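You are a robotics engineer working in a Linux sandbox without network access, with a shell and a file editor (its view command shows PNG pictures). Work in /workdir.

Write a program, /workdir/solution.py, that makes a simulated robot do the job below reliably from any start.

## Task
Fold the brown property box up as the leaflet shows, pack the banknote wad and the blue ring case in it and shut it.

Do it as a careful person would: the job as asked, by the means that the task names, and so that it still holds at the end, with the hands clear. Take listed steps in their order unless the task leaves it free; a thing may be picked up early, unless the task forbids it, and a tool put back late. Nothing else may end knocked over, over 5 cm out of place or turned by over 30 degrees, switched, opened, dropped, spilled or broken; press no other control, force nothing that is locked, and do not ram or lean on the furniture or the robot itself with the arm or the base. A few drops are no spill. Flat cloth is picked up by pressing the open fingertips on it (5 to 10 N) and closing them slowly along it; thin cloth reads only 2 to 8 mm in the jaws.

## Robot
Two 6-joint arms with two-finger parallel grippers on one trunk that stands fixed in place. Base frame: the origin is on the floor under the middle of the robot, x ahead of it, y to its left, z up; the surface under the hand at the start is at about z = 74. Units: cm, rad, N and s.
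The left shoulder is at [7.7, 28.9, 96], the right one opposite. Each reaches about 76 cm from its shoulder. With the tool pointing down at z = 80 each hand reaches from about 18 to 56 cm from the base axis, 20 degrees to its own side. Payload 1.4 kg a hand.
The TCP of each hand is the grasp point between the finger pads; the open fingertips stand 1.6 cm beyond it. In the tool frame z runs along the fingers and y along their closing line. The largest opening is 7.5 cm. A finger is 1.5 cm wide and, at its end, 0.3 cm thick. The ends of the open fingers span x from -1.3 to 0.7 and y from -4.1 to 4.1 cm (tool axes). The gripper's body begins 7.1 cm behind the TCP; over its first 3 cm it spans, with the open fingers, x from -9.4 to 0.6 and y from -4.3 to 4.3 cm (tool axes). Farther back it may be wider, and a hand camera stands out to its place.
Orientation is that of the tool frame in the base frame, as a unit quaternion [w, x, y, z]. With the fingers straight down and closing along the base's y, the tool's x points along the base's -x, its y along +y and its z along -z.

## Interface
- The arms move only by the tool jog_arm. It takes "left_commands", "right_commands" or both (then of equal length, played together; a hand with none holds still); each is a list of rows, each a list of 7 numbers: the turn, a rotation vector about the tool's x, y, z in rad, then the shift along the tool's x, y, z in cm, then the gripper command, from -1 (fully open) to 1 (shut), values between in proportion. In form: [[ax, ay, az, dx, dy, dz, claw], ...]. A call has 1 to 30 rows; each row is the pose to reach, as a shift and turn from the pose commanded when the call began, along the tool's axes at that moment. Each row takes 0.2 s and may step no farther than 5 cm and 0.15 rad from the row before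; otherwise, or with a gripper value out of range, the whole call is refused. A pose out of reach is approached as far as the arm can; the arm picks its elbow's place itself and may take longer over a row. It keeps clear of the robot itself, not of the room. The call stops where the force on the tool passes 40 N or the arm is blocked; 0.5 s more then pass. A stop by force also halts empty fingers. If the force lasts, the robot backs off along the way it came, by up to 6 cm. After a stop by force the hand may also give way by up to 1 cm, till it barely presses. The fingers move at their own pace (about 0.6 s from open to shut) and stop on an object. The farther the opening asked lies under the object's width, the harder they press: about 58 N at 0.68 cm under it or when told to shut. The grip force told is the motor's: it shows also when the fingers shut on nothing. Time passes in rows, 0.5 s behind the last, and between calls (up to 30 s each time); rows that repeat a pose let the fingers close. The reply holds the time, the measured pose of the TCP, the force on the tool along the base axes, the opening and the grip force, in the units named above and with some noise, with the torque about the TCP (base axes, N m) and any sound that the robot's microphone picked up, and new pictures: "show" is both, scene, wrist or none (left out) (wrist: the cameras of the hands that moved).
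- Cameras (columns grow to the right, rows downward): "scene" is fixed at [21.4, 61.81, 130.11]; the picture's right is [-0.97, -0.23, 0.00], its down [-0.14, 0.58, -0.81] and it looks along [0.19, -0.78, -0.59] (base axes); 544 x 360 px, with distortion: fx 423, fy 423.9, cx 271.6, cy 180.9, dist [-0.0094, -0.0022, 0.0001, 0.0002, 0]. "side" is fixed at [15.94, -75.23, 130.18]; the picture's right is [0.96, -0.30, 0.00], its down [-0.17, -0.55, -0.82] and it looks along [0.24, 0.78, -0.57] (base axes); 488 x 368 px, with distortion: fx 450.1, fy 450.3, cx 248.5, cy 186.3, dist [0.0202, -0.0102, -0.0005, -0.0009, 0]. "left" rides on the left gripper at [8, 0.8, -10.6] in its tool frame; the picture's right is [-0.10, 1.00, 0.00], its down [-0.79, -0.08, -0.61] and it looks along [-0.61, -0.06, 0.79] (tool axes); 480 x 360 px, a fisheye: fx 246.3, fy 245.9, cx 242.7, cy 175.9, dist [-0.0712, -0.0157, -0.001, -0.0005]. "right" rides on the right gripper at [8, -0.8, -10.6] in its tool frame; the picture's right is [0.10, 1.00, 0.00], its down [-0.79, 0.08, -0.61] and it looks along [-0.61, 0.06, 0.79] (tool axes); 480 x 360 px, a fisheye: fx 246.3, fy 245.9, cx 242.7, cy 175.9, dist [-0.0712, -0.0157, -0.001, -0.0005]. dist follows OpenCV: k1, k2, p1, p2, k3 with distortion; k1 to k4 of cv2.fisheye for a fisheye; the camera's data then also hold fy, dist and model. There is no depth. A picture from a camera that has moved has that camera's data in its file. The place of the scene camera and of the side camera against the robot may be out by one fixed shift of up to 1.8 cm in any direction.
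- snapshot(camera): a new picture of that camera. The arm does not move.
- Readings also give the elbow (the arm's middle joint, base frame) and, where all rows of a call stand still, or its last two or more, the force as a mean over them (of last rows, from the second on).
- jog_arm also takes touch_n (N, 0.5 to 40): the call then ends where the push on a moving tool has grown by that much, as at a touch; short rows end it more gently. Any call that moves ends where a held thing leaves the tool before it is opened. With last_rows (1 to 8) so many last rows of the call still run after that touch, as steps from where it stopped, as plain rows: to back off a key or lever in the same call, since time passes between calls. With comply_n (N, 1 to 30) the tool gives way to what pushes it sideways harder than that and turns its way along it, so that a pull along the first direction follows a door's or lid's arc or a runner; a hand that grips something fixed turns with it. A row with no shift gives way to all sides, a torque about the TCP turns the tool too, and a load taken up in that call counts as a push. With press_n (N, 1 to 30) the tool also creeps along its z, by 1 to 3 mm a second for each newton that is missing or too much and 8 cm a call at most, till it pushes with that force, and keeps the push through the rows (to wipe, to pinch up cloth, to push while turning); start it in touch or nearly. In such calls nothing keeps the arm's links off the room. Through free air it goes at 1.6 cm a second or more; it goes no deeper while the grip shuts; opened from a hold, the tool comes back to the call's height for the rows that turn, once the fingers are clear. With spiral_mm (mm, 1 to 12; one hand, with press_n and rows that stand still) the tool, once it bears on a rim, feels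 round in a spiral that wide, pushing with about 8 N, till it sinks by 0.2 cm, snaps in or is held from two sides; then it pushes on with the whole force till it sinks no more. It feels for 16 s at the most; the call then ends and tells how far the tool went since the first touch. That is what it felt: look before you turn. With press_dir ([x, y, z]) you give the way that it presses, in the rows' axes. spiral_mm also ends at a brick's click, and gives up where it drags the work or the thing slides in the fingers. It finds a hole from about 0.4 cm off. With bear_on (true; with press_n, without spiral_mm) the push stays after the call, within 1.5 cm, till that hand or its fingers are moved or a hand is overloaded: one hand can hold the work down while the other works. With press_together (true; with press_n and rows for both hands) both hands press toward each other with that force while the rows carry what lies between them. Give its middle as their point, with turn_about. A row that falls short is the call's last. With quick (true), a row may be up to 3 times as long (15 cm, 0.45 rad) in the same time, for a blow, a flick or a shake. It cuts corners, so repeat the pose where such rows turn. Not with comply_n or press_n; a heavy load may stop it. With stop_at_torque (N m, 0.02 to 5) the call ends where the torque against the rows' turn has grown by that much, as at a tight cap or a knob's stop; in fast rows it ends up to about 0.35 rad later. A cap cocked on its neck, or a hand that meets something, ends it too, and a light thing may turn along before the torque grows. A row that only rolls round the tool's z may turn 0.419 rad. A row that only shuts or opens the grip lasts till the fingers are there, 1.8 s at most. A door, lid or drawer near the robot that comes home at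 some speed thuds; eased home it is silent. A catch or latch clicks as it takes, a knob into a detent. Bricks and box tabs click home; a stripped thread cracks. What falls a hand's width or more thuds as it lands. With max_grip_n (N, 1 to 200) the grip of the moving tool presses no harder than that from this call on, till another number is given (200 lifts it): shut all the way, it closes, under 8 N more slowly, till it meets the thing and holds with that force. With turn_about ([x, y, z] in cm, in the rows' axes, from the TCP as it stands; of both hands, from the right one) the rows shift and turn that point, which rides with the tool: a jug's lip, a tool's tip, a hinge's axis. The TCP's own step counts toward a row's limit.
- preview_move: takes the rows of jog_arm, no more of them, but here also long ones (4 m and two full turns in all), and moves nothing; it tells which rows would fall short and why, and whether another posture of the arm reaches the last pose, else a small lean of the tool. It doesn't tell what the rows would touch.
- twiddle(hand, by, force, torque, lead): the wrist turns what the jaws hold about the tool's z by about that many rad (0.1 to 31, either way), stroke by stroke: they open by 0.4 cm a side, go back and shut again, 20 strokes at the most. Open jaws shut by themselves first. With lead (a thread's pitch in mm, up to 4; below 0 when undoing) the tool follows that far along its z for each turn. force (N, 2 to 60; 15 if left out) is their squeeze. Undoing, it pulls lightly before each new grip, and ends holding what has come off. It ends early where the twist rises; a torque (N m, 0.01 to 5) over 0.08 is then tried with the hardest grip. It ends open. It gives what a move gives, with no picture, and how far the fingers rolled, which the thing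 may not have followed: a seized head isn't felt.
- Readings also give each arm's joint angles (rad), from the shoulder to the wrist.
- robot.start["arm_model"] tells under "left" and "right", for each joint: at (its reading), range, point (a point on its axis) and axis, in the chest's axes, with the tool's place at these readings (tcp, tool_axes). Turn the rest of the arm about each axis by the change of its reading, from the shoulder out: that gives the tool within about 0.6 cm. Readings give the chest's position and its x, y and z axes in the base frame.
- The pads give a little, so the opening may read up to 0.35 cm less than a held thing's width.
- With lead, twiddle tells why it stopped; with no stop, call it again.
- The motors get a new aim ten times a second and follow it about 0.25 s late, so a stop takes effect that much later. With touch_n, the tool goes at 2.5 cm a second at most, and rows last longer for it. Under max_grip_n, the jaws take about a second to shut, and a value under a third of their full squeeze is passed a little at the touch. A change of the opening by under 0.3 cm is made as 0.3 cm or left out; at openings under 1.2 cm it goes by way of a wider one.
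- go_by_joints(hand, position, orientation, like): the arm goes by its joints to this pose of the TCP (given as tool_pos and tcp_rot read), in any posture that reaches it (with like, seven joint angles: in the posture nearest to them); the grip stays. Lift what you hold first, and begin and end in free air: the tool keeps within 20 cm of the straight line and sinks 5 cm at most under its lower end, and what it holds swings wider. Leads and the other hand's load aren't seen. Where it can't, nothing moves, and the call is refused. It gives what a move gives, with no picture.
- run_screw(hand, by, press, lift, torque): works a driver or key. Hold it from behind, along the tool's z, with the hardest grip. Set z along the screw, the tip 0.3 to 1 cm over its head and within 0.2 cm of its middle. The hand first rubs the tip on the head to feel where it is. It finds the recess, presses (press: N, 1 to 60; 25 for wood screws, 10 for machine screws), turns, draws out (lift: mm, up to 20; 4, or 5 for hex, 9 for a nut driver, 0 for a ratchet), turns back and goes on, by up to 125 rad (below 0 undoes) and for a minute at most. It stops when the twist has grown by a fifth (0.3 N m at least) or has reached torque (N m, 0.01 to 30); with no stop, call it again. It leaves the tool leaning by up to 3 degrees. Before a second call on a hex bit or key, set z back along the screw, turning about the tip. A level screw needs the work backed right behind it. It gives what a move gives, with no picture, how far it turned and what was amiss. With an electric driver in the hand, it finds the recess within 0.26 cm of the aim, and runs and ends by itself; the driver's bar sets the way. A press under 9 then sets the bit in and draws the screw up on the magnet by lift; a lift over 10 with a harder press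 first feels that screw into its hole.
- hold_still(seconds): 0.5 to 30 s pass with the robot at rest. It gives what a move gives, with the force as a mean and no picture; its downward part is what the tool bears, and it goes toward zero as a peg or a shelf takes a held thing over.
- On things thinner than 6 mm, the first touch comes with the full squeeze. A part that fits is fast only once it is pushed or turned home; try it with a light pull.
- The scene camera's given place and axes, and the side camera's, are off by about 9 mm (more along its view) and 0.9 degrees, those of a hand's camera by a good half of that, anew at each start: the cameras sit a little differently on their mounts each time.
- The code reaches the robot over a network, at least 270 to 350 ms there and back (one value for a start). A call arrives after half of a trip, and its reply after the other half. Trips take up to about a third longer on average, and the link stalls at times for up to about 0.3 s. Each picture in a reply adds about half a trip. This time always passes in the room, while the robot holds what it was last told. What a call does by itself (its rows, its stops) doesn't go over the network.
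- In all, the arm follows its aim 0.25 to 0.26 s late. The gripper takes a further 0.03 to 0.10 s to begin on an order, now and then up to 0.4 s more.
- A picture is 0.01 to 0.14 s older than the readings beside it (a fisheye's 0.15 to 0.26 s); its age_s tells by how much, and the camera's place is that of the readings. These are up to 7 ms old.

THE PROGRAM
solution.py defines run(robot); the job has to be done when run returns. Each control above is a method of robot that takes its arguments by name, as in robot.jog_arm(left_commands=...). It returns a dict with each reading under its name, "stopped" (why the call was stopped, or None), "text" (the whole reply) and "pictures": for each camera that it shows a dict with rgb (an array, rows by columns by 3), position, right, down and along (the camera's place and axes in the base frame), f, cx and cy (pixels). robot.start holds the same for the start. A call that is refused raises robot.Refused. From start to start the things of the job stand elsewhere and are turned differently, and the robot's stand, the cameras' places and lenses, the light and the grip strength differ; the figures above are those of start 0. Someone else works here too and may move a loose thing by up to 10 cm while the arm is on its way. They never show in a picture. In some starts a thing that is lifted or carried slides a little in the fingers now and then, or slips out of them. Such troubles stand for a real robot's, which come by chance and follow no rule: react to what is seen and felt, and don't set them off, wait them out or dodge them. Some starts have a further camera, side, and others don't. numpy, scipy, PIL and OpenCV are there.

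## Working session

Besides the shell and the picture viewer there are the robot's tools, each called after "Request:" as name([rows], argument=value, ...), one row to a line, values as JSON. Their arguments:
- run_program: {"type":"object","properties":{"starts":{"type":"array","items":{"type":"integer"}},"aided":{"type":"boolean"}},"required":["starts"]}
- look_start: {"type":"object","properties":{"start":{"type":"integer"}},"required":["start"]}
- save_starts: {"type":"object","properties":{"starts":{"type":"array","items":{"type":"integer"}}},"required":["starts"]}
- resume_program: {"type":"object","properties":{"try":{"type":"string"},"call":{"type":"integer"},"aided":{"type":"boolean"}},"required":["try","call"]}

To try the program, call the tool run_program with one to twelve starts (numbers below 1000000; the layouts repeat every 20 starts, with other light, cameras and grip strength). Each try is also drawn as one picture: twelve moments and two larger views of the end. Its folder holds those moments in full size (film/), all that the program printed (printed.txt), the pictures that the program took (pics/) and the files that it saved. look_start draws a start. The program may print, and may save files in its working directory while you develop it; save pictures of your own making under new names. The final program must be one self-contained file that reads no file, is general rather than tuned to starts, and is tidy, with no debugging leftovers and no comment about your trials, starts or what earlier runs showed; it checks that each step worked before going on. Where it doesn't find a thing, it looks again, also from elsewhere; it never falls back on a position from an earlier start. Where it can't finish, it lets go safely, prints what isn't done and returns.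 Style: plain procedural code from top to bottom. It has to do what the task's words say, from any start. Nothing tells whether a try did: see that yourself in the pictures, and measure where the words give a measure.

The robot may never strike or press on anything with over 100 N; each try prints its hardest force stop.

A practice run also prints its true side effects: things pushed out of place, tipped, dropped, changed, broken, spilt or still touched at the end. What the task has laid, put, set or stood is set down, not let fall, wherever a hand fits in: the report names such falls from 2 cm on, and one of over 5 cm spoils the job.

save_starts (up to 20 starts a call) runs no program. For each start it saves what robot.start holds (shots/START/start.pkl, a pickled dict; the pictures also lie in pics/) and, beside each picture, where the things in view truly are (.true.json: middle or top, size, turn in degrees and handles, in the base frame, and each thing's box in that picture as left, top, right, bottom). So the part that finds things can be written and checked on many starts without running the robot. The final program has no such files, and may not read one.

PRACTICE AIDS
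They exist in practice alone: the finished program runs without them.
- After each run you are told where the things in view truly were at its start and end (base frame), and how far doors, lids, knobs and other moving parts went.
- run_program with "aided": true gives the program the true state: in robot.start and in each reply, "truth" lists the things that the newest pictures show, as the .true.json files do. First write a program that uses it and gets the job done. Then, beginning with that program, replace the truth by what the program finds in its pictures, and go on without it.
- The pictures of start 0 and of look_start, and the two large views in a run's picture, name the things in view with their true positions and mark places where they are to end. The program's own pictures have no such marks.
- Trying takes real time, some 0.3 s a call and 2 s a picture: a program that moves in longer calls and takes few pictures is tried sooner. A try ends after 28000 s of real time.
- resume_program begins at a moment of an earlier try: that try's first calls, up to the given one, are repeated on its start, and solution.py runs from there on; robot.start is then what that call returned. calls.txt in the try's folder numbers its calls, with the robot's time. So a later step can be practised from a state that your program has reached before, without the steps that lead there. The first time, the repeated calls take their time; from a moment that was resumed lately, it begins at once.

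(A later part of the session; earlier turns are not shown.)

```bash
cd /workdir && cat src/d_steps.py
```

```text
# ---------------------------------------------------------------- hand poses and holds

def grip(h, camera, lean, pitch=0.0, yaw=0.0):
    """Fingers down with the camera 'in' (over the box), 'out' or 'near' (toward the robot); then the hand
    leans out to its own side, is pitched toward the robot and yawed toward it, all in degrees."""
    s = SIDE[h]
    R = aim(-EZ, {'in': -s * EY, 'out': s * EY, 'near': -EX}[camera])
    leaning, pitching = turn(EX, -s * lean), turn(EY, -pitch)
    return turn(EZ, s * yaw) @ (leaning @ pitching if camera == 'near' else pitching @ leaning) @ R


def spot(h, u, v, z):
    """A point of the box frame, with v counted toward the hand's own side."""
    return np.array([u, SIDE[h] * v, z], float)


def wanted(h):
    """The hand's last waypoint in the box frame: point, orientation, opening."""
    p, R, gap, _ = S['want'][h]
    return apply(inv(S['box']), p), S['box'][:3, :3].T @ R, gap


def anchor(h):
    """Goes on from where the fingertips have really got to."""
    S['want'][h] = (apply(S['box'], tip(h)),) + S['want'][h][1:]
    return tip(h)


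def lowest(R):
    """How far the shut fingertips reach under the point between them."""
    return max(-0.6 * R[2, 0], 0.5 * R[2, 0]) + 0.27 * abs(R[2, 1])


def landing(p, R, gap, force):
    """Waypoints that set the fingertips down on the point p, and only then press."""
    p = p + (lowest(R) - 0.2) * EZ
    return [at(p + EZ, R, gap), at(p + 0.4 * EZ, R, gap), at(p, R, gap), at(p, R, gap), at(p, R, gap, -force * EZ)]


def braced(h, points):
    """Ways for both hands, by which the holding hand pushes back as hard as this one pushes."""
    p, R, gap, push = S['want'][OTHER[h]]
    return {h: points, OTHER[h]: [(p, R, gap, push * EZ - 0.7 * point[3] * [1, 1, 0]) for point in points]}


def follow(h, points, limit=3.0):
    """Pushes along the waypoints, aiming beyond each by what the fingertips fell short before."""
    lead, before = np.zeros(3), wanted(h)[0]
    for p, *rest in points:
        for _ in range(5):
            go({h: [at(p + lead, *rest)]})
            short = p - tip(h)
            rep(f'f {p.round(1)} err {(tip(h) - p).round(1)} g{gap_of(h)} F{felt(h).round()}')
            lead = lead + 0.7 * short
            lead *= min(1, limit / np.linalg.norm(lead))
            if np.linalg.norm(felt(h)) > 14:
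                raise Failed('the card jammed')
            if short @ unit(p - before) < 0.45:
                break
        before = p


def rise(*hands, height=7):
    ways = {}
    for h in hands:
        p, R, gap = wanted(h)
        ways[h] = [at(p, R, gap), at(p + 0.5 * EZ, R, gap), at(p + height * EZ, R, gap)]
    go(ways, step=2, rest=0)


def let_go(h, gap=3):
    """Opens the jaws to the gap and draws them back, but not toward the other hand, and more upward if there is no room."""
    def room(point):
        q, spare = posture(h, point)
        return min(1, 30 * spare, *clearances(h, q, gap, [], balls(OTHER[h], joints(OTHER[h])))[:2])
    p, R, shut = wanted(h)
    gap, (u, v, z) = max(gap, shut), -R[:, 2]
    ends = [at(p + out * unit(spot(h, u, max(SIDE[h] * v, 0), z + up)), R, gap) for up in (0, 0.6, 3) for out in (7, 4.5)]
    S['hold'][h] = None
    if max(ends, key=room) is not ends[0]: note('let_go', h, [round(room(e), 1) for e in ends])
    go({h: [at(p, R, shut), at(p, R, gap), at(p, R, gap), max(ends, key=room)]}, step=1.5, max_grip_n=200)


def release(h):
    """Ends the hold that a hand has, if any. The front wall springs back unless something else keeps it up."""
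    if S['hold'][h] == 'front' != S['hold'][OTHER[h]] and not any(map(rolled, HANDS)):
        S['fold']['front'] *= 0.45
    if S['hold'][h] == 'pin':
        S['hold'][h] = None
        rise(h, height=3)
    elif S['hold'][h] in ITEMS:
        put_aside(h)
    elif S['hold'][h] == 'wing':
        unclamp_wing(h)
    elif S['hold'][h]:
        let_go(h)


def pin(h, u, v, R, gap, force):
    """Holds the card down on the table with the fingertips."""
    release(h)
    p = spot(h, u, v, CARD)
    travel(h, at(p + 3 * EZ, R, gap))
    go({h: landing(p, R, gap, force)}, step=2)
    S['hold'][h] = 'pin'


def pinch(h, way, hold=None):
    """Goes along a way at whose end the jaws shut on the card, and keeps note of the hold."""
    go({h: way}, rest=3, max_grip_n=200); rep('pinched', h)
    if gap_of(h) < CARD / 3:
        raise Failed('the jaws missed the card')
    S['hold'][h] = hold


def expect(name, low, high):
    if not low <= S['fold'][name] <= high:
        raise Failed(f'the {name} crease stands at {S["fold"][name]:.0f} degrees')


# ---------------------------------------------------------------- picking up and setting down

GRASP, CARRY, HOVER, OVER_WALL = 0.6, 1.8, 5.0, 7.4  # heights of the fingertips


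def best_grasp(name, pitches, widest):
    """The hand, place, orientation and width by which an item is taken most easily."""
    x, y, yaw = S['items'][name]
    h = 'left' if y > 0 else 'right'
    options = []
    for k, pitch in product(range(4), pitches):
        base, R, width = on_table(x, y, yaw + 90 * (k + 1)), grip(h, 'near', 0, pitch), ITEMS[name][k % 2]
        (q, low), (_, high) = (posture(h, at(z * EZ, R, base=base)) for z in (GRASP, HOVER))
        if width <= widest and min(low, high) > 0.1 and clearances(h, q, OPEN, *in_the_way(OTHER[h]))[1] > 1:
            options.append((min(low, high) + 0.3 * base[0, 0] - width, (h, base, R, width)))
    if not options:
        raise Failed(f'the {name} is out of reach')
    return max(options, key=lambda option: option[0])[1]


def look_at_item(name):
    """Looks at an item from close by, and seeks it anew if it is not where it was. Tells whether it was there."""
    x, y, _ = S['items'][name]
    h = 'left' if y > 0 else 'right'
    dx, dy, _ = [x, y, 0] - S['arm'][h]['point'][0]
    back, pitch = (np.interp(np.hypot(dx, dy), [51, 65], ends) for ends in ((5, 12), (25, 55)))
    travel(h, at([-back, 0, 12], grip(h, 'near', 0, pitch), OPEN, base=on_table(x, y, np.degrees(np.arctan2(dy, dx)))), rest=2)
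    score, place = fit_item([trace_edges(look(h)[0])], name, S['items'][name])
    if score > 0.77:
        S['items'][name] = place
        return True
    find_item(name)
    return np.hypot(*S['items'][name][:2] - [x, y]) < 1


def carry(h, way, step=2):
    """Moves the item that a hand holds, and makes sure before and after that it is still in the fingers."""
    if gap_of(h) > 1.3:
        go({h: way}, step=step); note('carry', tip(h), gap_of(h), true_item(S['hold'][h]))
    if gap_of(h) <= 1.3:
        S['hold'][h] = None
        raise Failed('it slipped from the fingers')


def pick(name, pitches=(33,), widest=6):
    """Takes an item by its sides and lifts it a little. Gives the hand."""
    for _ in range(6):
        if not look_at_item(name):
            continue
        h, base, S['grasp'], width = best_grasp(name, pitches, widest)
        over, on = (at(z * EZ, S['grasp'], OPEN, base=base) for z in (HOVER, GRASP))
        travel(h, over)
        go({h: [on]})
        go({h: [at(GRASP * EZ, S['grasp'], base=base)]}, rest=5, max_grip_n=20); rep('grip', h)
        if abs(gap_of(h) - width) < 0.4 and tip(h)[2] < GRASP + 0.5:
            S['hold'][h] = name
            del S['items'][name]
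            carry(h, [at(CARRY * EZ, S['grasp'], base=base)], 1)
            return h
        go({h: [on, over]}, step=2, max_grip_n=200)
        find_item(name)
    raise Failed(f'the {name} could not be picked up')


def set_down(h, base, height, slack=np.inf):
    """Lowers what the hand holds, and unless it is stopped more than the slack too high, lets go of it and rises."""
    carry(h, [at(GRASP * EZ, S['grasp'], base=base)], 1); rep('down', h)
    if tip(h)[2] > GRASP + slack:
        raise Failed('it has slid in the fingers or come down on something')
    gap = min(gap_of(h) + 0.8, OPEN)
    S['hold'][h] = None
    go({h: [at(GRASP * EZ, S['grasp'], gap, base=base)]}, rest=3)
    go({h: [at(height * EZ, S['grasp'], gap, base=base)]}, step=2, max_grip_n=200)


def put_aside(h):
    """Sets the item that a hand holds where the hands do not pass while they fold the box."""
    name, narrow = S['hold'][h], gap_of(h) < 6
    goal = on_table(45, SIDE[h] * 39.5, 0 if narrow else -SIDE[h] * 45)
    p, R, _ = wanted(h)
    if all(map(rolled, HANDS)) and abs(p[1]) < 14:
        carry(h, [at(q, R) for q in ((p[0], p[1], OVER_WALL), spot(h, -1, 18, OVER_WALL), spot(h, -1, 18, CARRY))])
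    carry(h, [at(CARRY * EZ, S['grasp'], base=goal)])
    set_down(h, goal, HOVER)
    S['items'][name] = place_of(goal) + [0, 0, 90 * narrow]


def parked(name):
    return abs(S['items'][name][1]) > 37.5


def park(name):
    h = pick(name, (0, 15, 33, 45), 7)
    put_aside(h)
    look_at_item(name)
    travel(h, home(h))
    if not parked(name):
        raise Failed(f'the {name} is not where it was set down')


def free_berth(h):
    """Where (v) an item goes: in the hand's own half of the box, or in the middle of the room beside the other item."""
    for name, place in S['packed'].items():
        taken = placed(SHAPES[name], place)[:, 1]
        return (taken.min() - 6.9) / 2 if place[1] > 0 else (taken.max() + 6.9) / 2
    return SIDE[h] * 2.9


def hold_box(h):
    """Holds the walled box in its working place by the lid, which has to lean forward lest the box tip over."""
    hold_lid(h, max(96, 91 + S['fold']['lid']), S['work'])


def pack(name):
    clear_hands()
    if not lies_at(S['work'], 3):
        hold_box('left' if S['box'][1, 3] > 0 else 'right')
        clear_hands()
    h = pick(name)
    v = free_berth(h)
    if name == CASE: inject('slide', h)  # dev
    carry(h, [at(spot(h, -1, 18, CARRY), S['grasp'])])
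    see_box([OTHER[h]])
    travel(OTHER[h], home(OTHER[h]))
    if not lies_at(S['work'], 4):
        raise Failed('the box has moved')
    carry(h, [at(p, S['grasp']) for p in (spot(h, -1, 18, OVER_WALL), (-1, v, OVER_WALL), (0, v, OVER_WALL - 0.4))])
    inject('over', h)  # dev
    set_down(h, S['box'] @ frame(p=(0.1, v, 0)), 9, 1.2)
    note('packed', true_item(name))
    S['packed'][name] = np.array([0.1, v, 90])
    travel(h, home(h))


# ---------------------------------------------------------------- laying the blank out

# Fingertip point, way of the fingers and side of the camera, for the left hand.
STUDY = np.array([[(2, 8, 15), (0.1, -0.1, -1), (-0.3, 1, 0)],
                  [(6, 0, 11), (0.45, -0.1, -1), (-1, 0, 0)],
                  [(3, 2, 7), (0.1, -0.8, -1), (-1, 0, 0)],
                  [(6, 10, 7), (0.3, -1, -0.9), (-0.3, -1, 0)],
                  [(-6, 3, 7), (-0.25, -0.3, -1), (0, 1, 0)],
                  [(8, 4, 7), (0.5, -0.4, -1), (0.3, 1, 0)],
                  [(0, 15, 7), (0.0, 0.2, -1), (-1, 0, 0)]])


def clear_place(x, swept):
    """The place nearest to (x, 0) at which these points of the box frame keep off the leaflet."""
    shifts = [(back, y) for back, y in product(np.arange(0, 9.5, 0.5), (0, 3, 6, 8)) if back < 3 or y >= 6]
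    for back, y in sorted(shifts, key=lambda shift: shift[0] + 0.3 * shift[1]):
        place = on_table(x - back, y, 0)
        if off_leaflet(apply(place, swept)) > 1.5:
            break
    return place


def plan_places():
    """Chooses where the box is worked on: within reach and well on the table, which begins some way before the blank."""
    x = S['places'][0][0]
    near = np.clip(x - 9, 36, 40)
    S['flat'] = clear_place(near, [(24.5, v, 0) for v in range(-7, 27, 3)] + [(18, -12, 0)])
    S['upright'] = clear_place(near, [(17, v, 0) for v in range(-24, 25, 3)])
    S['work'] = on_table(np.clip(x - 6.5, 38, 43), 0, 0)
    note('places', place_of(S['flat']), place_of(S['upright']), place_of(S['work']))


def drag_hold(h):
    """Where a hand presses on the blank to slide it: farther out, the closer the blank lies to the robot's plate."""
    x = apply(S['box'], spot(h, 1, 11, 0))[0]
    u, v, yaw = (np.interp(x, [19, 24, 30], values) for values in ((8, 3.5, 1), (7.5, 10, 11), (25, 30, 40)))
    return spot(h, u, v, CARD), S['box'][:3, :3].T @ grip(h, 'out', 25, yaw=yaw)


def slide(goal, force):
    """Slides the box to its goal under the fingertips of both hands, which press on it."""
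    start, end = place_of(S['box']), place_of(goal)
    held = {h: anchor(h) for h in HANDS}
    pulls = {h: force * (0.5 * unit(apply(goal, p) - apply(S['box'], p)) - EZ) for h, p in held.items()}
    places = [on_table(*(start + s * (end - start))) for s in (0, 0.25, 0.5, 0.75, 1)]
    go({h: [(apply(B, held[h]), S['want'][h][1], 0.0, pulls[h]) for B in places] for h in HANDS})
    S['box'] = goal
    for _ in range(4):
        lags = {h: goal[:3, :3] @ (held[h] - tip(h)) * [1, 1, 0] for h in HANDS}
        rep(f'lags {lags}')
        if max(np.linalg.norm(lag) for lag in lags.values()) < 0.25:
            break
        go({h: [(S['want'][h][0] + lags[h],) + S['want'][h][1:]] for h in HANDS})
    go({h: [at(tip(h), wanted(h)[1], 0, -force * EZ)] for h in HANDS}, rest=0)


def lies_at(goal, slack=1.0):
    off = place_of(inv(goal) @ S['box'])
    return np.hypot(*off[:2]) < 1.2 * slack and abs(off[2]) < 3 * slack


def drag_blank(goal):
    """Brings the blank to where both hands can work on it."""
    for _ in range(4):
        if lies_at(goal):
            return
        points = {h: drag_hold(h) for h in HANDS}
        swing({h: [at(p + 7 * EZ, R)] for h, (p, R) in points.items()}, rest=0)
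        go({h: landing(p, R, 0, 5) for h, (p, R) in points.items()}, step=2)
        slide(goal, 5)
        S['places'].append(place_of(goal))
        rise(*HANDS)
        swing({h: [at(spot(h, 2, 12, 14), grip(h, 'out', 10, yaw=20), OPEN)] for h in HANDS}, rest=2)
        if not any([add_view(view, 15) for view in look(*HANDS)]) and not any([add_view(view, 15) for view in survey(1)]):
            raise Failed('the flat box was lost from view')
        calibrate()
    raise Failed('the flat box could not be slid into reach')


def lay_out():
    views = find_blank()
    find_leaflet(views)
    for name in ITEMS:
        find_item(name, views)
    study_blank(STUDY[:3])
    find_leaflet(views)
    plan_places()


def settle_blank():
    drag_blank(S['flat'])
    study_blank(STUDY)
    S['studied'] = True


# ---------------------------------------------------------------- the back wall

def catch_edge(h, R, gap, edge, inward):
    """Sets the fingertips on the table and brings them up against an edge of the card."""
    outside = edge - 1.1 * inward
    travel(h, at(outside + 2.5 * EZ, R, gap))
    go({h: landing(outside, R, gap, 3)})
    p = anchor(h)
    go({h: [at(p, R, gap, -EZ), at(p + 0.8 * inward, R, gap, 2 * inward - EZ)]}, step=0.3)
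    for push in (3, 6):
        if np.linalg.norm(anchor(h) - edge) > 2:
            break
        go(braced(h, [at(tip(h), R, gap, push * inward - 2 * EZ)]))
    return anchor(h)


def lift_edge(h, gap, leans, force):
    """Pushes on the edge of a wing, toward its crease, and carries it up by friction."""
< truncated lines 368-460 >
...go({h: [point(a, bent, 2.7, gap) for a, gap in ((back, 4.5), (back, 1.5), (88, 1.5), (88, 0))]}, rest=2)
    go({h: [point(88, a, 2.7, 0) for a in (0, -15, -27)]}, rest=2); rep('turned')
    go({h: [point(88, *rest) for rest in ((-15, 2.7, 0), (-5, 2.7, 0), (-5, 2.7, 4), (-5, 2.7, 4), (-5, 7, 4))]})
    see_box([h], {h + ' wing': (0, 12), 'back': (84, 6)})
    expect(h + ' wing', -25, 14)


def lid_folds(angle):
    """How the two creases share the angle between lid and table."""
    return {'back': min(angle, 89), 'lid': max(angle - 89, 0)}


def on_lid(h, angle, gap, out=0, push=0):
    """The waypoint with the jaws round the lid, which stands at this angle to the table, and one of its wings."""
    lid = panel_poses({**S['fold'], 'floor': 0, **lid_folds(angle)})['lid']
    R = grip(h, 'out', 60, angle - 90)
    return at(apply(lid, spot(h, DEEP + 9, 7, CARD / 2)) - out * R[:, 2], R, gap, -push * EZ)


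def hold_lid(h, angle, goal):
    """Takes the upright lid in the jaws, slides the box to a goal and holds it down with the lid at the angle."""
    now = max(S['fold']['back'] + S['fold']['lid'], 79)
    if S['hold'][h] != 'lid':
        release(h)
        travel(h, on_lid(h, now, 6.5, 8))
        pinch(h, [on_lid(h, now, 6.5), on_lid(h, now, 0)], 'lid')
    release(OTHER[h])
    go({h: [on_lid(h, angle, 0)]}, rest=0)
    S['box'] = goal
    go({h: [on_lid(h, angle, 0), on_lid(h, angle, 0, push=10)]})
    see_box([OTHER[h]], {name: (a, 6) for name, a in lid_folds(angle).items()}, 1.0)


# ---------------------------------------------------------------- the front wall and the ears

def on_front(h, angle, gap, tilt=0, reach=2.4, push=0, lean=35):
    """The waypoint with the jaws round the front wall, which stands at this angle to the table while the floor
    is tilted up about the back crease."""
    crease = DEEP * EX + turn(EY, tilt) @ spot(h, -2 * DEEP, 4, CARD / 2)
    return at(crease + turn(EY, angle) @ [-reach, 0, 0], grip(h, 'out', lean, 90 - angle), gap, -push * EZ)


def tip_back(h):
    """Pushes the lid down on the table, so that the floor stands up with the front wall on top."""
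    if not lies_at(S['flat'], 2):
        hold_lid(h, 84, S['flat'])
    release(h)
    R = grip(h, 'out', 35, 20)
    travel(OTHER[h], home(OTHER[h]))
    travel(h, at(lid_point(h, 110, 11, 5), R))
    go({h: [at(lid_point(h, a, 11, 5), R) for a in (90, 70, 50, 30)]}, step=0.6, rest=4)
    go({h: [at(spot(h, 14, 14, 10), R)]}, step=2)
    see_box([h], {'floor': (73, 30), 'back': (73, 6)}, 1.5)
    expect('floor', 55, 105)


def raise_front(h):
    """Takes the front wall of the box that lies on its back, and bends it while setting the box down again."""
    if S['fold']['floor'] < 55:
        tip_back(OTHER[h])
    tilt, start = S['fold']['floor'], place_of(S['box'])
    travel(OTHER[h], home(OTHER[h]))
    travel(h, on_front(h, tilt, 6, tilt, 8))
    pinch(h, [on_front(h, tilt, 6, tilt), on_front(h, tilt, 0, tilt)], 'front')
    go({h: [on_front(h, 62, 0, 62), on_front(h, 62, 0, 62, push=4), on_front(h, 90, 0, 50, push=4)]}); rep('bent', h)
    way = []
    for a, part in ((35, 0.5), (17, 1), (0, 1)):
        S['box'] = on_table(*start + part * (place_of(S['work']) - start))
        way.append(on_front(h, 90, 0, a, push=1))
    go({h: way + [on_front(h, 80, 0), on_front(h, 80, 0, push=12)]}); rep('down', h)
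    see_box([OTHER[h]], {'floor': (0, 1), 'front': (80, 8)}, 1.5)
    expect('front', 65, 100)


def hold_front(h, angle):
    """Takes the front wall in the jaws, stands it at the angle and holds the box down by it, in its working place."""
    if 'front' not in S['hold'].values() and S['box'][0, 3] < 35.5:
        hold_lid(OTHER[h], 84, S['work'])
    now, gap = max(S['fold']['front'], 68), np.interp(S['fold']['front'], [45, 68], [7.4, 4.5])
    if S['hold'][h] != 'front':
        release(h)
        travel(h, on_front(h, now, gap, reach=7.5, lean=44))
        pinch(h, [on_front(h, now, opening, lean=44) for opening in (gap, 0)], 'front')
        S['fold']['front'] = now
        release(OTHER[h])
    p, R, _ = wanted(h)
    T = hinge((-DEEP, 0, 0), EY, np.radians(angle - now))
    if not lies_at(S['work'], 1.5):
        go({h: [at(p, R)]}, rest=0)
        S['box'] = S['work']
    go({h: [at(apply(T, p), T[:3, :3] @ R), at(apply(T, p), T[:3, :3] @ R, 0, -12 * EZ)]})
    see_box([OTHER[h]], {'front': (angle, 6), 'back': (S['fold']['back'], 5)}, 1.0)


def fold_ear(h, wall):
    """Sweeps an ear of the 'back' or 'front' wall inward, far enough for it to spring back square."""
    name, end = f'{h} {wall} ear', 1 if wall == 'back' else -1
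    crease = spot(h, end * (DEEP + 0.2), EAR, 2.0 if end > 0 else 1.6)

    def point(a, more=0):
        if end > 0:
            R = grip(h, 'near', *(np.interp(a, [20, 90, 140], ends) for ends in ((60, 55, 42), (0, 5, 35), (0, 25, 42))))
        else:
            R = grip(h, 'out', np.interp(a, [40, 150], [35, 40]), np.interp(a, [40, 150], [8, -10]))
        r = np.interp(a, [40, 90], [3.6, 3.3]) + more
        return crease + r * spot(h, -end * np.sin(np.radians(a)), np.cos(np.radians(a)), 0), R
    if wall == 'back':
        hold_lid(OTHER[h], 84, S['upright'])
    else:
        hold_front(OTHER[h], 80)
    first = S['fold'][name] - 35
    travel(h, at(*point(first, 2)))
    go({h: [at(*point(a)) for a in (first, -30, -10, 15) if a >= first]})
    follow(h, [point(a) for a in (40, 65, 90, 115, 135, 150, 162, 168) if a > first], 2); rep('swept', h)
    go({h: [at(*point(a)) for a in (140, 110, 80, 60)] + [at(*point(50, 2.5))]})
    see_box([h], {name: (96, 25)})
    expect(name, 78, 125)


# ---------------------------------------------------------------- the side walls

# Places (v, z) of the inner and the outer fingertip, by which a side flap is stood up and rolled over.
STAND_UP = [((15.8, 3.2), (16.3, 2.4)), ((14, 5.4), (15.5, 2.7)), ((11.8, 7), (13.8, 3)), ((9.5, 7.6), (11.8, 3)),
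            ((8.2, 7.9), (10.4, 3))]
ROLL_OVER = [((6.8, 7.9), (9.2, 3)), ((5.8, 7.1), (8.8, 3)), ((5.3, 6), (8.7, 3)), ((5.2, 4.8), (8.7, 3)),
             ((5.4, 3.8), (8.7, 2.8)), ((5.9, 2.9), (8.7, 2.5)), ((6.5, 2.2), (8.7, 2.1))]


def side_creases(h):
    return tuple(f'{h} {name}' for name in ('outer', 'top', 'inner', 'front ear', 'back ear'))


def rolled(h):
    """Whether a side wall is in its place, be its tab home or not."""
    outer, top, inner = (S['fold'][name] for name in side_creases(h)[:3])
    return outer > 80 and outer + top + inner > 255


def jaws(h, inner, outer):
    """The waypoint that puts the two fingertips at these places (v, z)."""
    (v, z), (dv, dz) = np.add(inner, outer) / 2, np.subtract(outer, inner)
    return spot(h, -1.5, v, z), grip(h, 'near', np.degrees(np.arctan2(-dz, dv)), 23), np.hypot(dv, dz)


def in_wall(h, v, lean, gap, push=0, z=1.1):
    """The waypoint with the jaws round a side wall, or over it."""
    return at(spot(h, -1.3 - z / 6, v, z), grip(h, 'near', lean, 21), gap, -push * EZ)


def rock_wall(h):
    """Squeezes the rolled wall and rocks it: one way lifts its tab over the floor, the other draws it into its slot.
    Tells whether the whole wall was in the jaws, and not an ear alone."""
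    go({h: [in_wall(h, 7.9, -7, 0)]}, rest=5, max_grip_n=8); rep('f shut', h)
    go({h: [in_wall(h, 8.1, 3, 0), in_wall(h, 8, 10, 0)]}, step=0.3); rep('f out', h)
    if gap_of(h) < 0.65:
        return False
    go({h: [in_wall(h, 8, 10, 0, 8)]}, rest=3, max_grip_n=45)
    for v, lean in ((8.35, 0), (8.4, -7), (8.5, -14), (8.65, -19)):
        go({h: [in_wall(h, v, lean, 0, 8)]}, step=0.3, rest=2); rep(f'f in {lean}', h)
        if h in S['clicked'] or gap_of(h) > 0.9 - 0.07 * lean:
            break
    rep(f'seated {lean}')
    return True


def seat_tab(h):
    go({h: [in_wall(h, 7.9, -7, 2.8)]})
    inject('seat', h)  # dev
    for _ in range(3):
        whole = rock_wall(h)
        if h in S['clicked'] or not whole:
            break
    p, R, _ = wanted(h)
    go({h: [at(p, R), at(p, R, 3), in_wall(h, 8.35, 0, 3), in_wall(h, 8.35, 0, 3, z=7), in_wall(h, 16, 20, 3, z=9)]},
       max_grip_n=200)
    if not whole:
        raise Failed(f'the fingers missed the {h} flap')


def roll_side(h):
    """Gets the fingers under a side flap, stands it up and rolls it over the ears until its tab is home."""
    o, was_rolled = OTHER[h], rolled(h)
    S['clicked'].discard(h)
    hold_front(o, 88)
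    R = grip(h, 'near', 55, 28)
    travel(h, at(spot(h, 0, 22, 1.5), R))
    held = wanted(o)
    tilted = S['box'] @ hinge(spot(o, 0, WIDE, 0), SIDE[h] * EX, np.radians(8))
    go({o: [at(*held, -2 * EZ), at(*held, -2 * EZ, base=tilted)]})
    go({h: [at(spot(h, 0, 20, 0.6), R), at(spot(h, 0, 16.5, 0.6), R), at(spot(h, 0, 16.5, 2), R)]})
    go({o: [at(*held, -2 * EZ), at(*held, -12 * EZ)]})
    go({h: [at(*jaws(h, *pair)) for pair in STAND_UP]}); rep('up', h)
    follow(h, [jaws(h, *pair) for pair in ROLL_OVER], 4); rep('rolled', h)
    seat_tab(h)
    see_box([h], {'back': (87, 5), **dict.fromkeys(side_creases(h), (90, 3))})
    if not rolled(h):
        raise Failed(f'the {h} wall has sprung open')
    if was_rolled:  # a wall that stays put through all this without a click was home already
        S['clicked'].add(h)
    if h not in S['clicked']:
        raise Failed(f'the {h} wall did not click home')


# ---------------------------------------------------------------- the lid

def round_wing(h, a, beyond=0, push=0, fold=None):
    """The waypoint with one finger behind the lid and the other behind its wing, which is folded by a degrees."""
    along, front = turn(EZ, a)[:2] @ [beyond + np.interp(a, [120, 170], [2.9, 2.3]), -0.3, 0]
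    rear = min(front, -np.interp(a, [100, 140], [1, 0.1]))
    lid = panel_poses({**S['fold'], **(fold or {})})['lid']
    p, R = spot(h, DEEP + HIGH + 4.9, WING + 0.1 + along, (front + rear) / 2), lid[:3, :3]
    return apply(lid, p), R @ turn(EY, 90) @ grip(h, 'out', 72), front - rear, push * R @ turn(SIDE[h] * EX, a) @ EZ


def clamp_wing(h):
    """Folds a wing flat against the lid and keeps both in the jaws."""
    first = S['fold'][h + ' wing'] - 25
    travel(h, at(*round_wing(h, first / 2, 3.5)))
    go({h: [at(*round_wing(h, a)) for a in (first, 5)]})
    follow(h, [round_wing(h, a, push=np.interp(a, [45, 110], [2, 1])) for a in (30, 45, 60, 75, 90, 112, 135, 155)], 4)
    go({h: [at(*round_wing(h, 178)[:2])]}, rest=5, max_grip_n=20); rep('clamped', h)
    S['hold'][h] = 'wing'


def clamp_wings():
    """Clamps wings that were folded before, both at once so that the box stays put."""
    first = min(S['fold'][h + ' wing'] for h in HANDS) - 25
    for h in HANDS:
        travel(h, at(*round_wing(h, first / 2, 3.5)))
    sweep = list(zip(np.linspace(first, 160, 6), (0, 1, 2, 2, 2, 2)))
    go({h: [at(*round_wing(h, a, push=push)) for a, push in sweep] for h in HANDS}, step=0.5)
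    go({h: [at(*round_wing(h, 178)[:2])] for h in HANDS}, rest=5, max_grip_n=20); rep('clamped', *HANDS)
    S['hold'] = dict.fromkeys(HANDS, 'wing')


def unclamp_wing(h):
    """Lets a clamped wing spring back along its arc, so that it does not drag the box after the hand."""
    S['hold'][h] = None
    go({h: [at(*round_wing(h, a)) for a in (178, 155, 135, 112, 90, 70)] + [at(*round_wing(h, 35, 3.5))]}, max_grip_n=200)


def fold_wings(h):
    """Folds both wings in and the lid half way; the other hand keeps its wing clamped."""
    o = OTHER[h]
    if S['fold'][o + ' wing'] > 40:
        clamp_wings()
    else:
        hold_box(o)
        clamp_wing(h)
        go({h: [at(*wanted(h), -10 * EZ)]})
        release(o)
        see_box([o], {h + ' wing': (170, 3), 'lid': (S['fold']['lid'], 8)})
        clamp_wing(o)
    folds = [{'back': 90, 'lid': lid} for lid in np.linspace(S['fold']['lid'], 45, 5)[1:]]
    go({k: [at(*round_wing(k, 178, fold=fold)[:2], 0, -3 * EZ) for fold in folds] for k in HANDS}, max_grip_n=200); rep('lid', *HANDS)
    let_go(h, 1.8)
    see_box([h], {h + ' wing': (103, 12), o + ' wing': (170, 3), 'lid': (45, 10)}, 1.0)
    expect(h + ' wing', 90, 130)


def round_corner(h, lid, tuck, push=0.0):
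    """The waypoint with one finger on the tuck flap and the other over the lid, or on it once the flap is folded."""
    poses = panel_poses({**S['fold'], 'back': 90, 'lid': lid, 'tuck': tuck})
    far = apply(poses['lid'], spot(h, DEEP + HIGH + 6.3, 2.5, -0.1))
    near = apply(poses['tuck'], spot(h, DEEP + HIGH + LID + 3.2, 2.5, -0.1))
    du, _, dz = far - near
    dz = max(dz, 0.25 * du)
    return (near + [du / 2, 0, dz / 2], grip(h, 'out', 25, np.degrees(np.arctan2(dz, du))), np.hypot(du, dz),
            push * poses['tuck'][:3, 2])


def fold_tuck(h):
    o = OTHER[h]
    p, R, _ = wanted(o)
    travel(h, home(h))
    S['box'] = on_table(41, 4, 15)
    go({o: [at(p, R, 0, -EZ)]}, rest=0)
    go({o: [at(p, R, 0, -5 * EZ)]})
    see_box([h], {'lid': (45, 8)}, 1.0)
    lid = S['fold']['lid'] + S['fold']['back'] - 90
    p, R, gap, _ = round_corner(h, lid, 0)
    travel(h, at(p + 3 * EZ, R, gap))
    go({h: [at(p + 0.5 * EZ, R, gap)]})
    for a, push in ((25, 3.5), (50, 3.5), (75, 3.5), (95, 3), (114, 3)):
        go(braced(h, [at(*round_corner(h, lid + 1, a, push))])); rep(f'tuck {a}', h)


def straddle(h, near, far):
    """The waypoint that puts the two fingertips at these places (u, z) over the box."""
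    (u, z), (du, dz) = np.add(near, far) / 2, np.subtract(far, near)
    return spot(h, u, 2.5, z), grip(h, 'out', 25, np.degrees(np.arctan2(dz, du))), np.hypot(du, dz)


def shut_lid(h):
    o = OTHER[h]
    held, lid = {k: S['want'][k] for k in HANDS}, S['fold']['lid'] + S['fold']['back'] - 90
    for a in (54, 62, 69):
        T = S['box'] @ hinge((DEEP, 0, HIGH), -EY, np.radians(a - lid)) @ inv(S['box'])
        go({k: [at(*held[k][:3], base=T)[:3] + held[k][3:]] for k in HANDS}); rep(f'lid {a}', h, o)
    inject('lid', h)  # dev
    go({k: [at(*wanted(k), -EZ)] for k in HANDS})
    let_go(o, 1.4); rep('o left')
    for near, far, push in (((-4.6, 5.7), (-1.1, 7), 2), ((-5.6, 6.1), (-1.3, 6.3), 3),
                            ((-6, 6.3), (-1.5, 5.15), 3), ((-6, 6.3), (-1.5, 5.15), 8)):
        go({h: [at(*straddle(h, near, far), -push * EZ)]}); rep(f'shut', h)


def press_lid(h):
    p = apply(panel_poses(S['fold'])['lid'], spot(h, DEEP + HIGH + 7.5, 0, 0))
    R = grip(h, 'out', 20, 5)
    travel(h, at(p + 3 * EZ, R))
    go({h: [at(p, R), at((p[0], 0, HIGH), R), at((p[0], 0, HIGH), R, 0, -8 * EZ)]}, step=0.5)


def is_shut():
    return S['fold']['back'] + S['fold']['lid'] > 175


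def close_box(h):
    if S['fold']['lid'] < 65:
        fold_wings(h)
        fold_tuck(h)
        shut_lid(h)
    else:
        travel(OTHER[h], home(OTHER[h]))
        press_lid(h)
    S['fold'].update({'lid': 88, 'tuck': 88, 'left wing': 103, 'right wing': 103})
    rise(h, height=5)
    see_box(HANDS, {'back': (90, 2), 'lid': (88, 25), 'tuck': (88, 12)}, 1.0, 0.82)
    if not is_shut():
        raise Failed('the lid stands open')
```

```bash
cd /workdir && sed -n 364,462p src/d_steps.py; cat src/e_main.py
```

```text
def lift_edge(h, gap, leans, force):
    """Pushes on the edge of a wing, toward its crease, and carries it up by friction."""
    inward, R = spot(h, 0, -1, 0), grip(h, 'near', leans[0], 20)
    edge = spot(h, 15.7, 12, 0) + gap / 2 * R @ inward
    start = catch_edge(h, R, gap, edge, inward)
    for angles in ((0.3, 1, 4, 7), (9.5,), (12,), (15,), (18,), (22,), (27,), (32,), (37,)):
        way = []
        for a in angles:
            Q, R = turn(SIDE[h] * EX, a), grip(h, 'near', np.interp(a, [0, 1, 7], leans), 20)
            push, lift = np.interp(a, [4, 12], [6, force]), np.interp(a, [0, 1, 7, 17], [-1.5, 0, 1.1, 3.2])
            way.append(at(start + 4.2 * (inward - Q @ inward), R, gap, Q @ (push * inward + lift * EZ)))
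        go({h: way}, step=0.15); rep(f'f pry {a} {tip(h) - wanted(h)[0]}')
        if (tip(h) - wanted(h)[0]) @ inward > 0.9:
            break
    rep(f'pry {start - edge} {a}')
    go(braced(h, [at(tip(h), R, gap), at(edge - 2 * inward + 3 * EZ, R, gap)]))


def pry_wing(h):
    """Bends a wing of the lid up off the table: with the pad of one finger, or else with the shut fingertips."""
    o = OTHER[h]
    if not lies_at(S['flat'], 2):
        drag_blank(S['flat'])
    travel(h, home(h))
    pin(o, 14.5, 4, grip(o, 'out', 40, 10), 6, 18)
    see_box([h])
    if not lies_at(S['flat'], 2):
        raise Failed('the flat box has moved')
    for force, (gap, leans) in product((10, 12, 8), ((7, (3, 3, 3)), (0, (-3, 8, 12)))):
        lift_edge(h, gap, leans, force)
        see_box([h], {h + ' wing': (25, 30)})
        if S['fold'][h + ' wing'] > 10:
            break
    expect(h + ' wing', 10, 120)


def lid_point(h, a, r, v):
    return spot(h, DEEP, v, 0) + turn(-EY, a) @ [r, 0, 0]


def lift_lid(h):
    """Takes the raised wing in the jaws and lifts the lid by it, so that the back crease breaks."""
    def point(lid, gap, reach=2.8, wing=27):
        T = panel_poses({**S['fold'], 'back': lid, 'lid': 0, h + ' wing': wing})[h + ' wing']
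        return at(apply(T, spot(h, 15.6, WING + reach, CARD / 2)),
                  turn(-EY, lid) @ grip(h, 'near', 89 - wing, np.interp(wing, [27, 60], [5, 25])), gap)
    o = OTHER[h]
    if S['fold'][h + ' wing'] < 10:
        pry_wing(h)
    pin(o, -1, 4, grip(o, 'out', 40, 5), 4, 16)
    bent, R = min(S['fold'][h + ' wing'], 80), grip(h, 'near', 62, 5)
    if bent < 35:
        travel(h, at(spot(h, 15.6, 14, 2.5), R, 3))
        go({h: [at(spot(h, 15.6, v, 1.6), R, 3) for v in (12.5, 9.9)]})
    else:
        travel(h, point(0, 4, 7, bent))
        go({h: [point(0, 4, wing=bent), point(0, 0.5, wing=bent), point(0, 0.5, wing=bent / 2 + 13)]})
    pinch(h, [point(0, 0)])
    go({h: [point(a, 0) for a in (15, 30, 45, 62)]}); rep('up', h)
    go({h: [point(45, 0), point(28, 0), point(28, 3), point(28, 3), point(28, 3, 7)]})
    see_box([h], {'back': (24, 12), h + ' wing': (25, 12)})
    expect('back', 14, 60)


def raise_back(h):
    """Pushes the back wall over almost flat, from where it springs back upright."""
    def point(a, r):
        R = grip(h, 'near', np.interp(a, [15, 40, 90, 145], [70, 78, 75, 62]), np.interp(a, [35, 90, 145], [20, 0, away]))
        return at(lid_point(h, a, r, 6.5), R)
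    o = OTHER[h]
    away = np.interp(S['box'][0, 3], [27, 31], [-9, 0])  # the pitch that keeps the camera off the robot's plate
    pin(o, 0, 16.5, grip(o, 'out', 41), 7, 18)
    travel(h, at(spot(h, 17, 14, 1.8), grip(h, 'near', 70, 20)))
    sweep = [(9, 12), (25, 11), (45, 9.5), (65, 8), (90, 7), (120, 5.5), (145, 4.5), (170, 4.2)]
    go({h: [point(a, r) for a, r in sweep]}, step=0.8)
    p, R, _ = wanted(h)
    go({h: [at(p, R, 0, -5 * EZ)]}, rest=8); rep('press', h)
    go({h: [at(lid_point(h, a, r, 6.5), R) for a, r in ((160, 4.2), (120, 4.2), (90, 4.2), (60, 4.2), (30, 5.5))]}, step=0.6)
    go({h: [at(spot(h, 10, 16, 4), R)]}, step=2)
    see_box([h], {'back': (80, 20), h + ' wing': (26, 10)})
    expect('back', 65, 100)


def flatten_wing(h):
    """Bends a wing back into the plane of the lid, out of the way of the hands."""
    def point(back, a, r, gap):
        wing = panel_poses({**S['fold'], 'back': back, h + ' wing': a})[h + ' wing']
        return at(apply(wing, spot(h, 15, WING + r, 0)), turn(SIDE[h] * EZ, a) @ grip(h, 'out', 30), gap)
    if S['fold']['front'] > 20:
        hold_front(OTHER[h], 88)
    elif not S['hold'][OTHER[h]]:
        pin(OTHER[h], 0, 16.5, grip(OTHER[h], 'out', 41), 7, 18)
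    back, bent = S['fold']['back'], S['fold'][h + ' wing']
    travel(h, point(back, bent, 6, 4.5))
    go({h: [point(a, bent, 2.7, gap) for a, gap in ((back, 4.5), (back, 1.5), (88, 1.5), (88, 0))]}, rest=2)
    go({h: [point(88, a, 2.7, 0) for a in (0, -15, -27)]}, rest=2); rep('turned')
    go({h: [point(88, *rest) for rest in ((-15, 2.7, 0), (-5, 2.7, 0), (-5, 2.7, 4), (-5, 2.7, 4), (-5, 7, 4))]})
# ---------------------------------------------------------------- the job

def begin(robot):
    start = robot.start
    S.clear()
    S.update(robot=robot, now=start, clicked=set(), cmd={}, want={}, adrift=set(), views=[], places=[], tips={}, bright={},
             items={}, packed={}, studied=False, hold=dict.fromkeys(HANDS),
             arm={h: load_arm(start, h) for h in HANDS}, way={h: np.zeros(6) for h in HANDS},
             torque={h: np.zeros(6) for h in HANDS},
             error={h: np.zeros(12) for h in HANDS}, slip={name: np.zeros(6) for name in start['pictures']},
             fold={name: 0.0 for name in PANELS})
    S['mount'] = {h: inv(read_pose(h)) @ given_pose(start['pictures'][h]) for h in HANDS}
    for h in HANDS:
        S['cmd'][h], S['want'][h] = read_pose(h), waypoint(tool(h), gap_of(h))


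def steps_left():
    """What is still to do, in order: words for it, the creases it may move, its function and that one's arguments."""
    fold, walled = S['fold'], all(map(rolled, HANDS))
    front = ('front', 'left front ear', 'right front ear')
    steps = [('work' not in S, 'find the things', (), lay_out)]
    steps += [(name not in {**S['items'], **S['packed']}, f'find the {name}', (), find_dropped, name) for name in ITEMS]
    steps += [(not walled and not parked(name), f'set the {name} aside', (), park, name) for name in S['items']]
    steps += [(not S['studied'], 'lay the flat box out', (), settle_blank),
              (fold['back'] < 14, 'lift the lid', ('back', 'left wing'), lift_lid, 'left'),
              (fold['back'] < 55, 'fold the back wall up', ('back', 'lid', 'left wing'), raise_back, 'left')]
    steps += [(fold[h + ' wing'] > 14 and len(S['packed']) < len(ITEMS), 'straighten the lid', ('back', h + ' wing'),
               flatten_wing, h) for h in HANDS]
    steps += [(fold['front'] < 20 or fold['floor'] > 10, 'fold the front wall up', ('floor', 'front', 'back'),
               raise_front, 'left')]
    steps += [(fold[f'{h} {wall} ear'] < 68 and fold[h + ' outer'] < 20, f'fold the {wall} ears in',
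               front + ('back', 'lid', f'{h} {wall} ear'), fold_ear, h, wall) for wall in ('back', 'front') for h in HANDS]
    steps += [(not rolled(h) or h not in S['clicked'], f'roll the {h} wall in',
               front + ('back', h + ' wing') + side_creases(h), roll_side, h) for h in HANDS[::-1]]
    steps += [(name not in S['packed'], f'pack the {name}', ('lid', 'left wing', 'right wing'), pack, name) for name in ITEMS]
    steps += [(not is_shut(), 'shut the lid', ('lid', 'tuck', 'left wing', 'right wing'), close_box, 'left')]
    return [step[1:] for step in steps if step[0]]


def clear_hands(keep=False):
    """Lets go, but for a sound hold on the front wall that is to be kept, and takes the free hands out of the way.
    Gives those hands."""
    free = [h for h in HANDS if not (keep and S['hold'][h] == 'front' and CARD / 3 < gap_of(h) < 3 * CARD)]
    for h in free:
        if not S['hold'][h] and cdist([S['want'][h][0]], obstacles()).min() < 5:
            let_go(h)
    for h in free:
        release(h)
    for h in free:
        travel(h, home(h))
    return free


def recover(creases, keep):
    """After a step that failed, clears the hands and sees how the box stands."""
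    if 'work' in S:
        free = clear_hands(keep)
        if S['studied']:
            see_box(free, {name: (S['fold'][name], UNKNOWN) for name in creases}, 2.0)


def work():
    """Takes step after step, until all are done or have failed too often."""
    failures, unsure = [], None
    while steps_left():
        words, creases, step, *arguments = steps_left()[0]
        if checkpoint(step, arguments, unsure): break  # dev
        try:
            if unsure is None:
                step(*arguments)
            else:
                recover(unsure, keep=failures.count(words) % 2)
            unsure = None
        except (Failed, S['robot'].Refused) as trouble:
            print(f'Trying to {words}: {trouble}.'); note(where())
            failures.append(words)
            unsure = creases
            if failures.count(words) > 4 or len(failures) > 12:
                return


def run(robot):
    begin(robot)
    try:
        work()
    finally:
        left = dict.fromkeys(step[0] for step in steps_left())
        print('Not done: ' + ', '.join(left) + '.' if left else 'The box is folded, packed and shut.')
        for _ in range(3 if 'work' in S else 0):
            try:
                clear_hands()
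                break
            except (Failed, robot.Refused) as trouble:
                print(f'Trying to clear the hands: {trouble}.')
```

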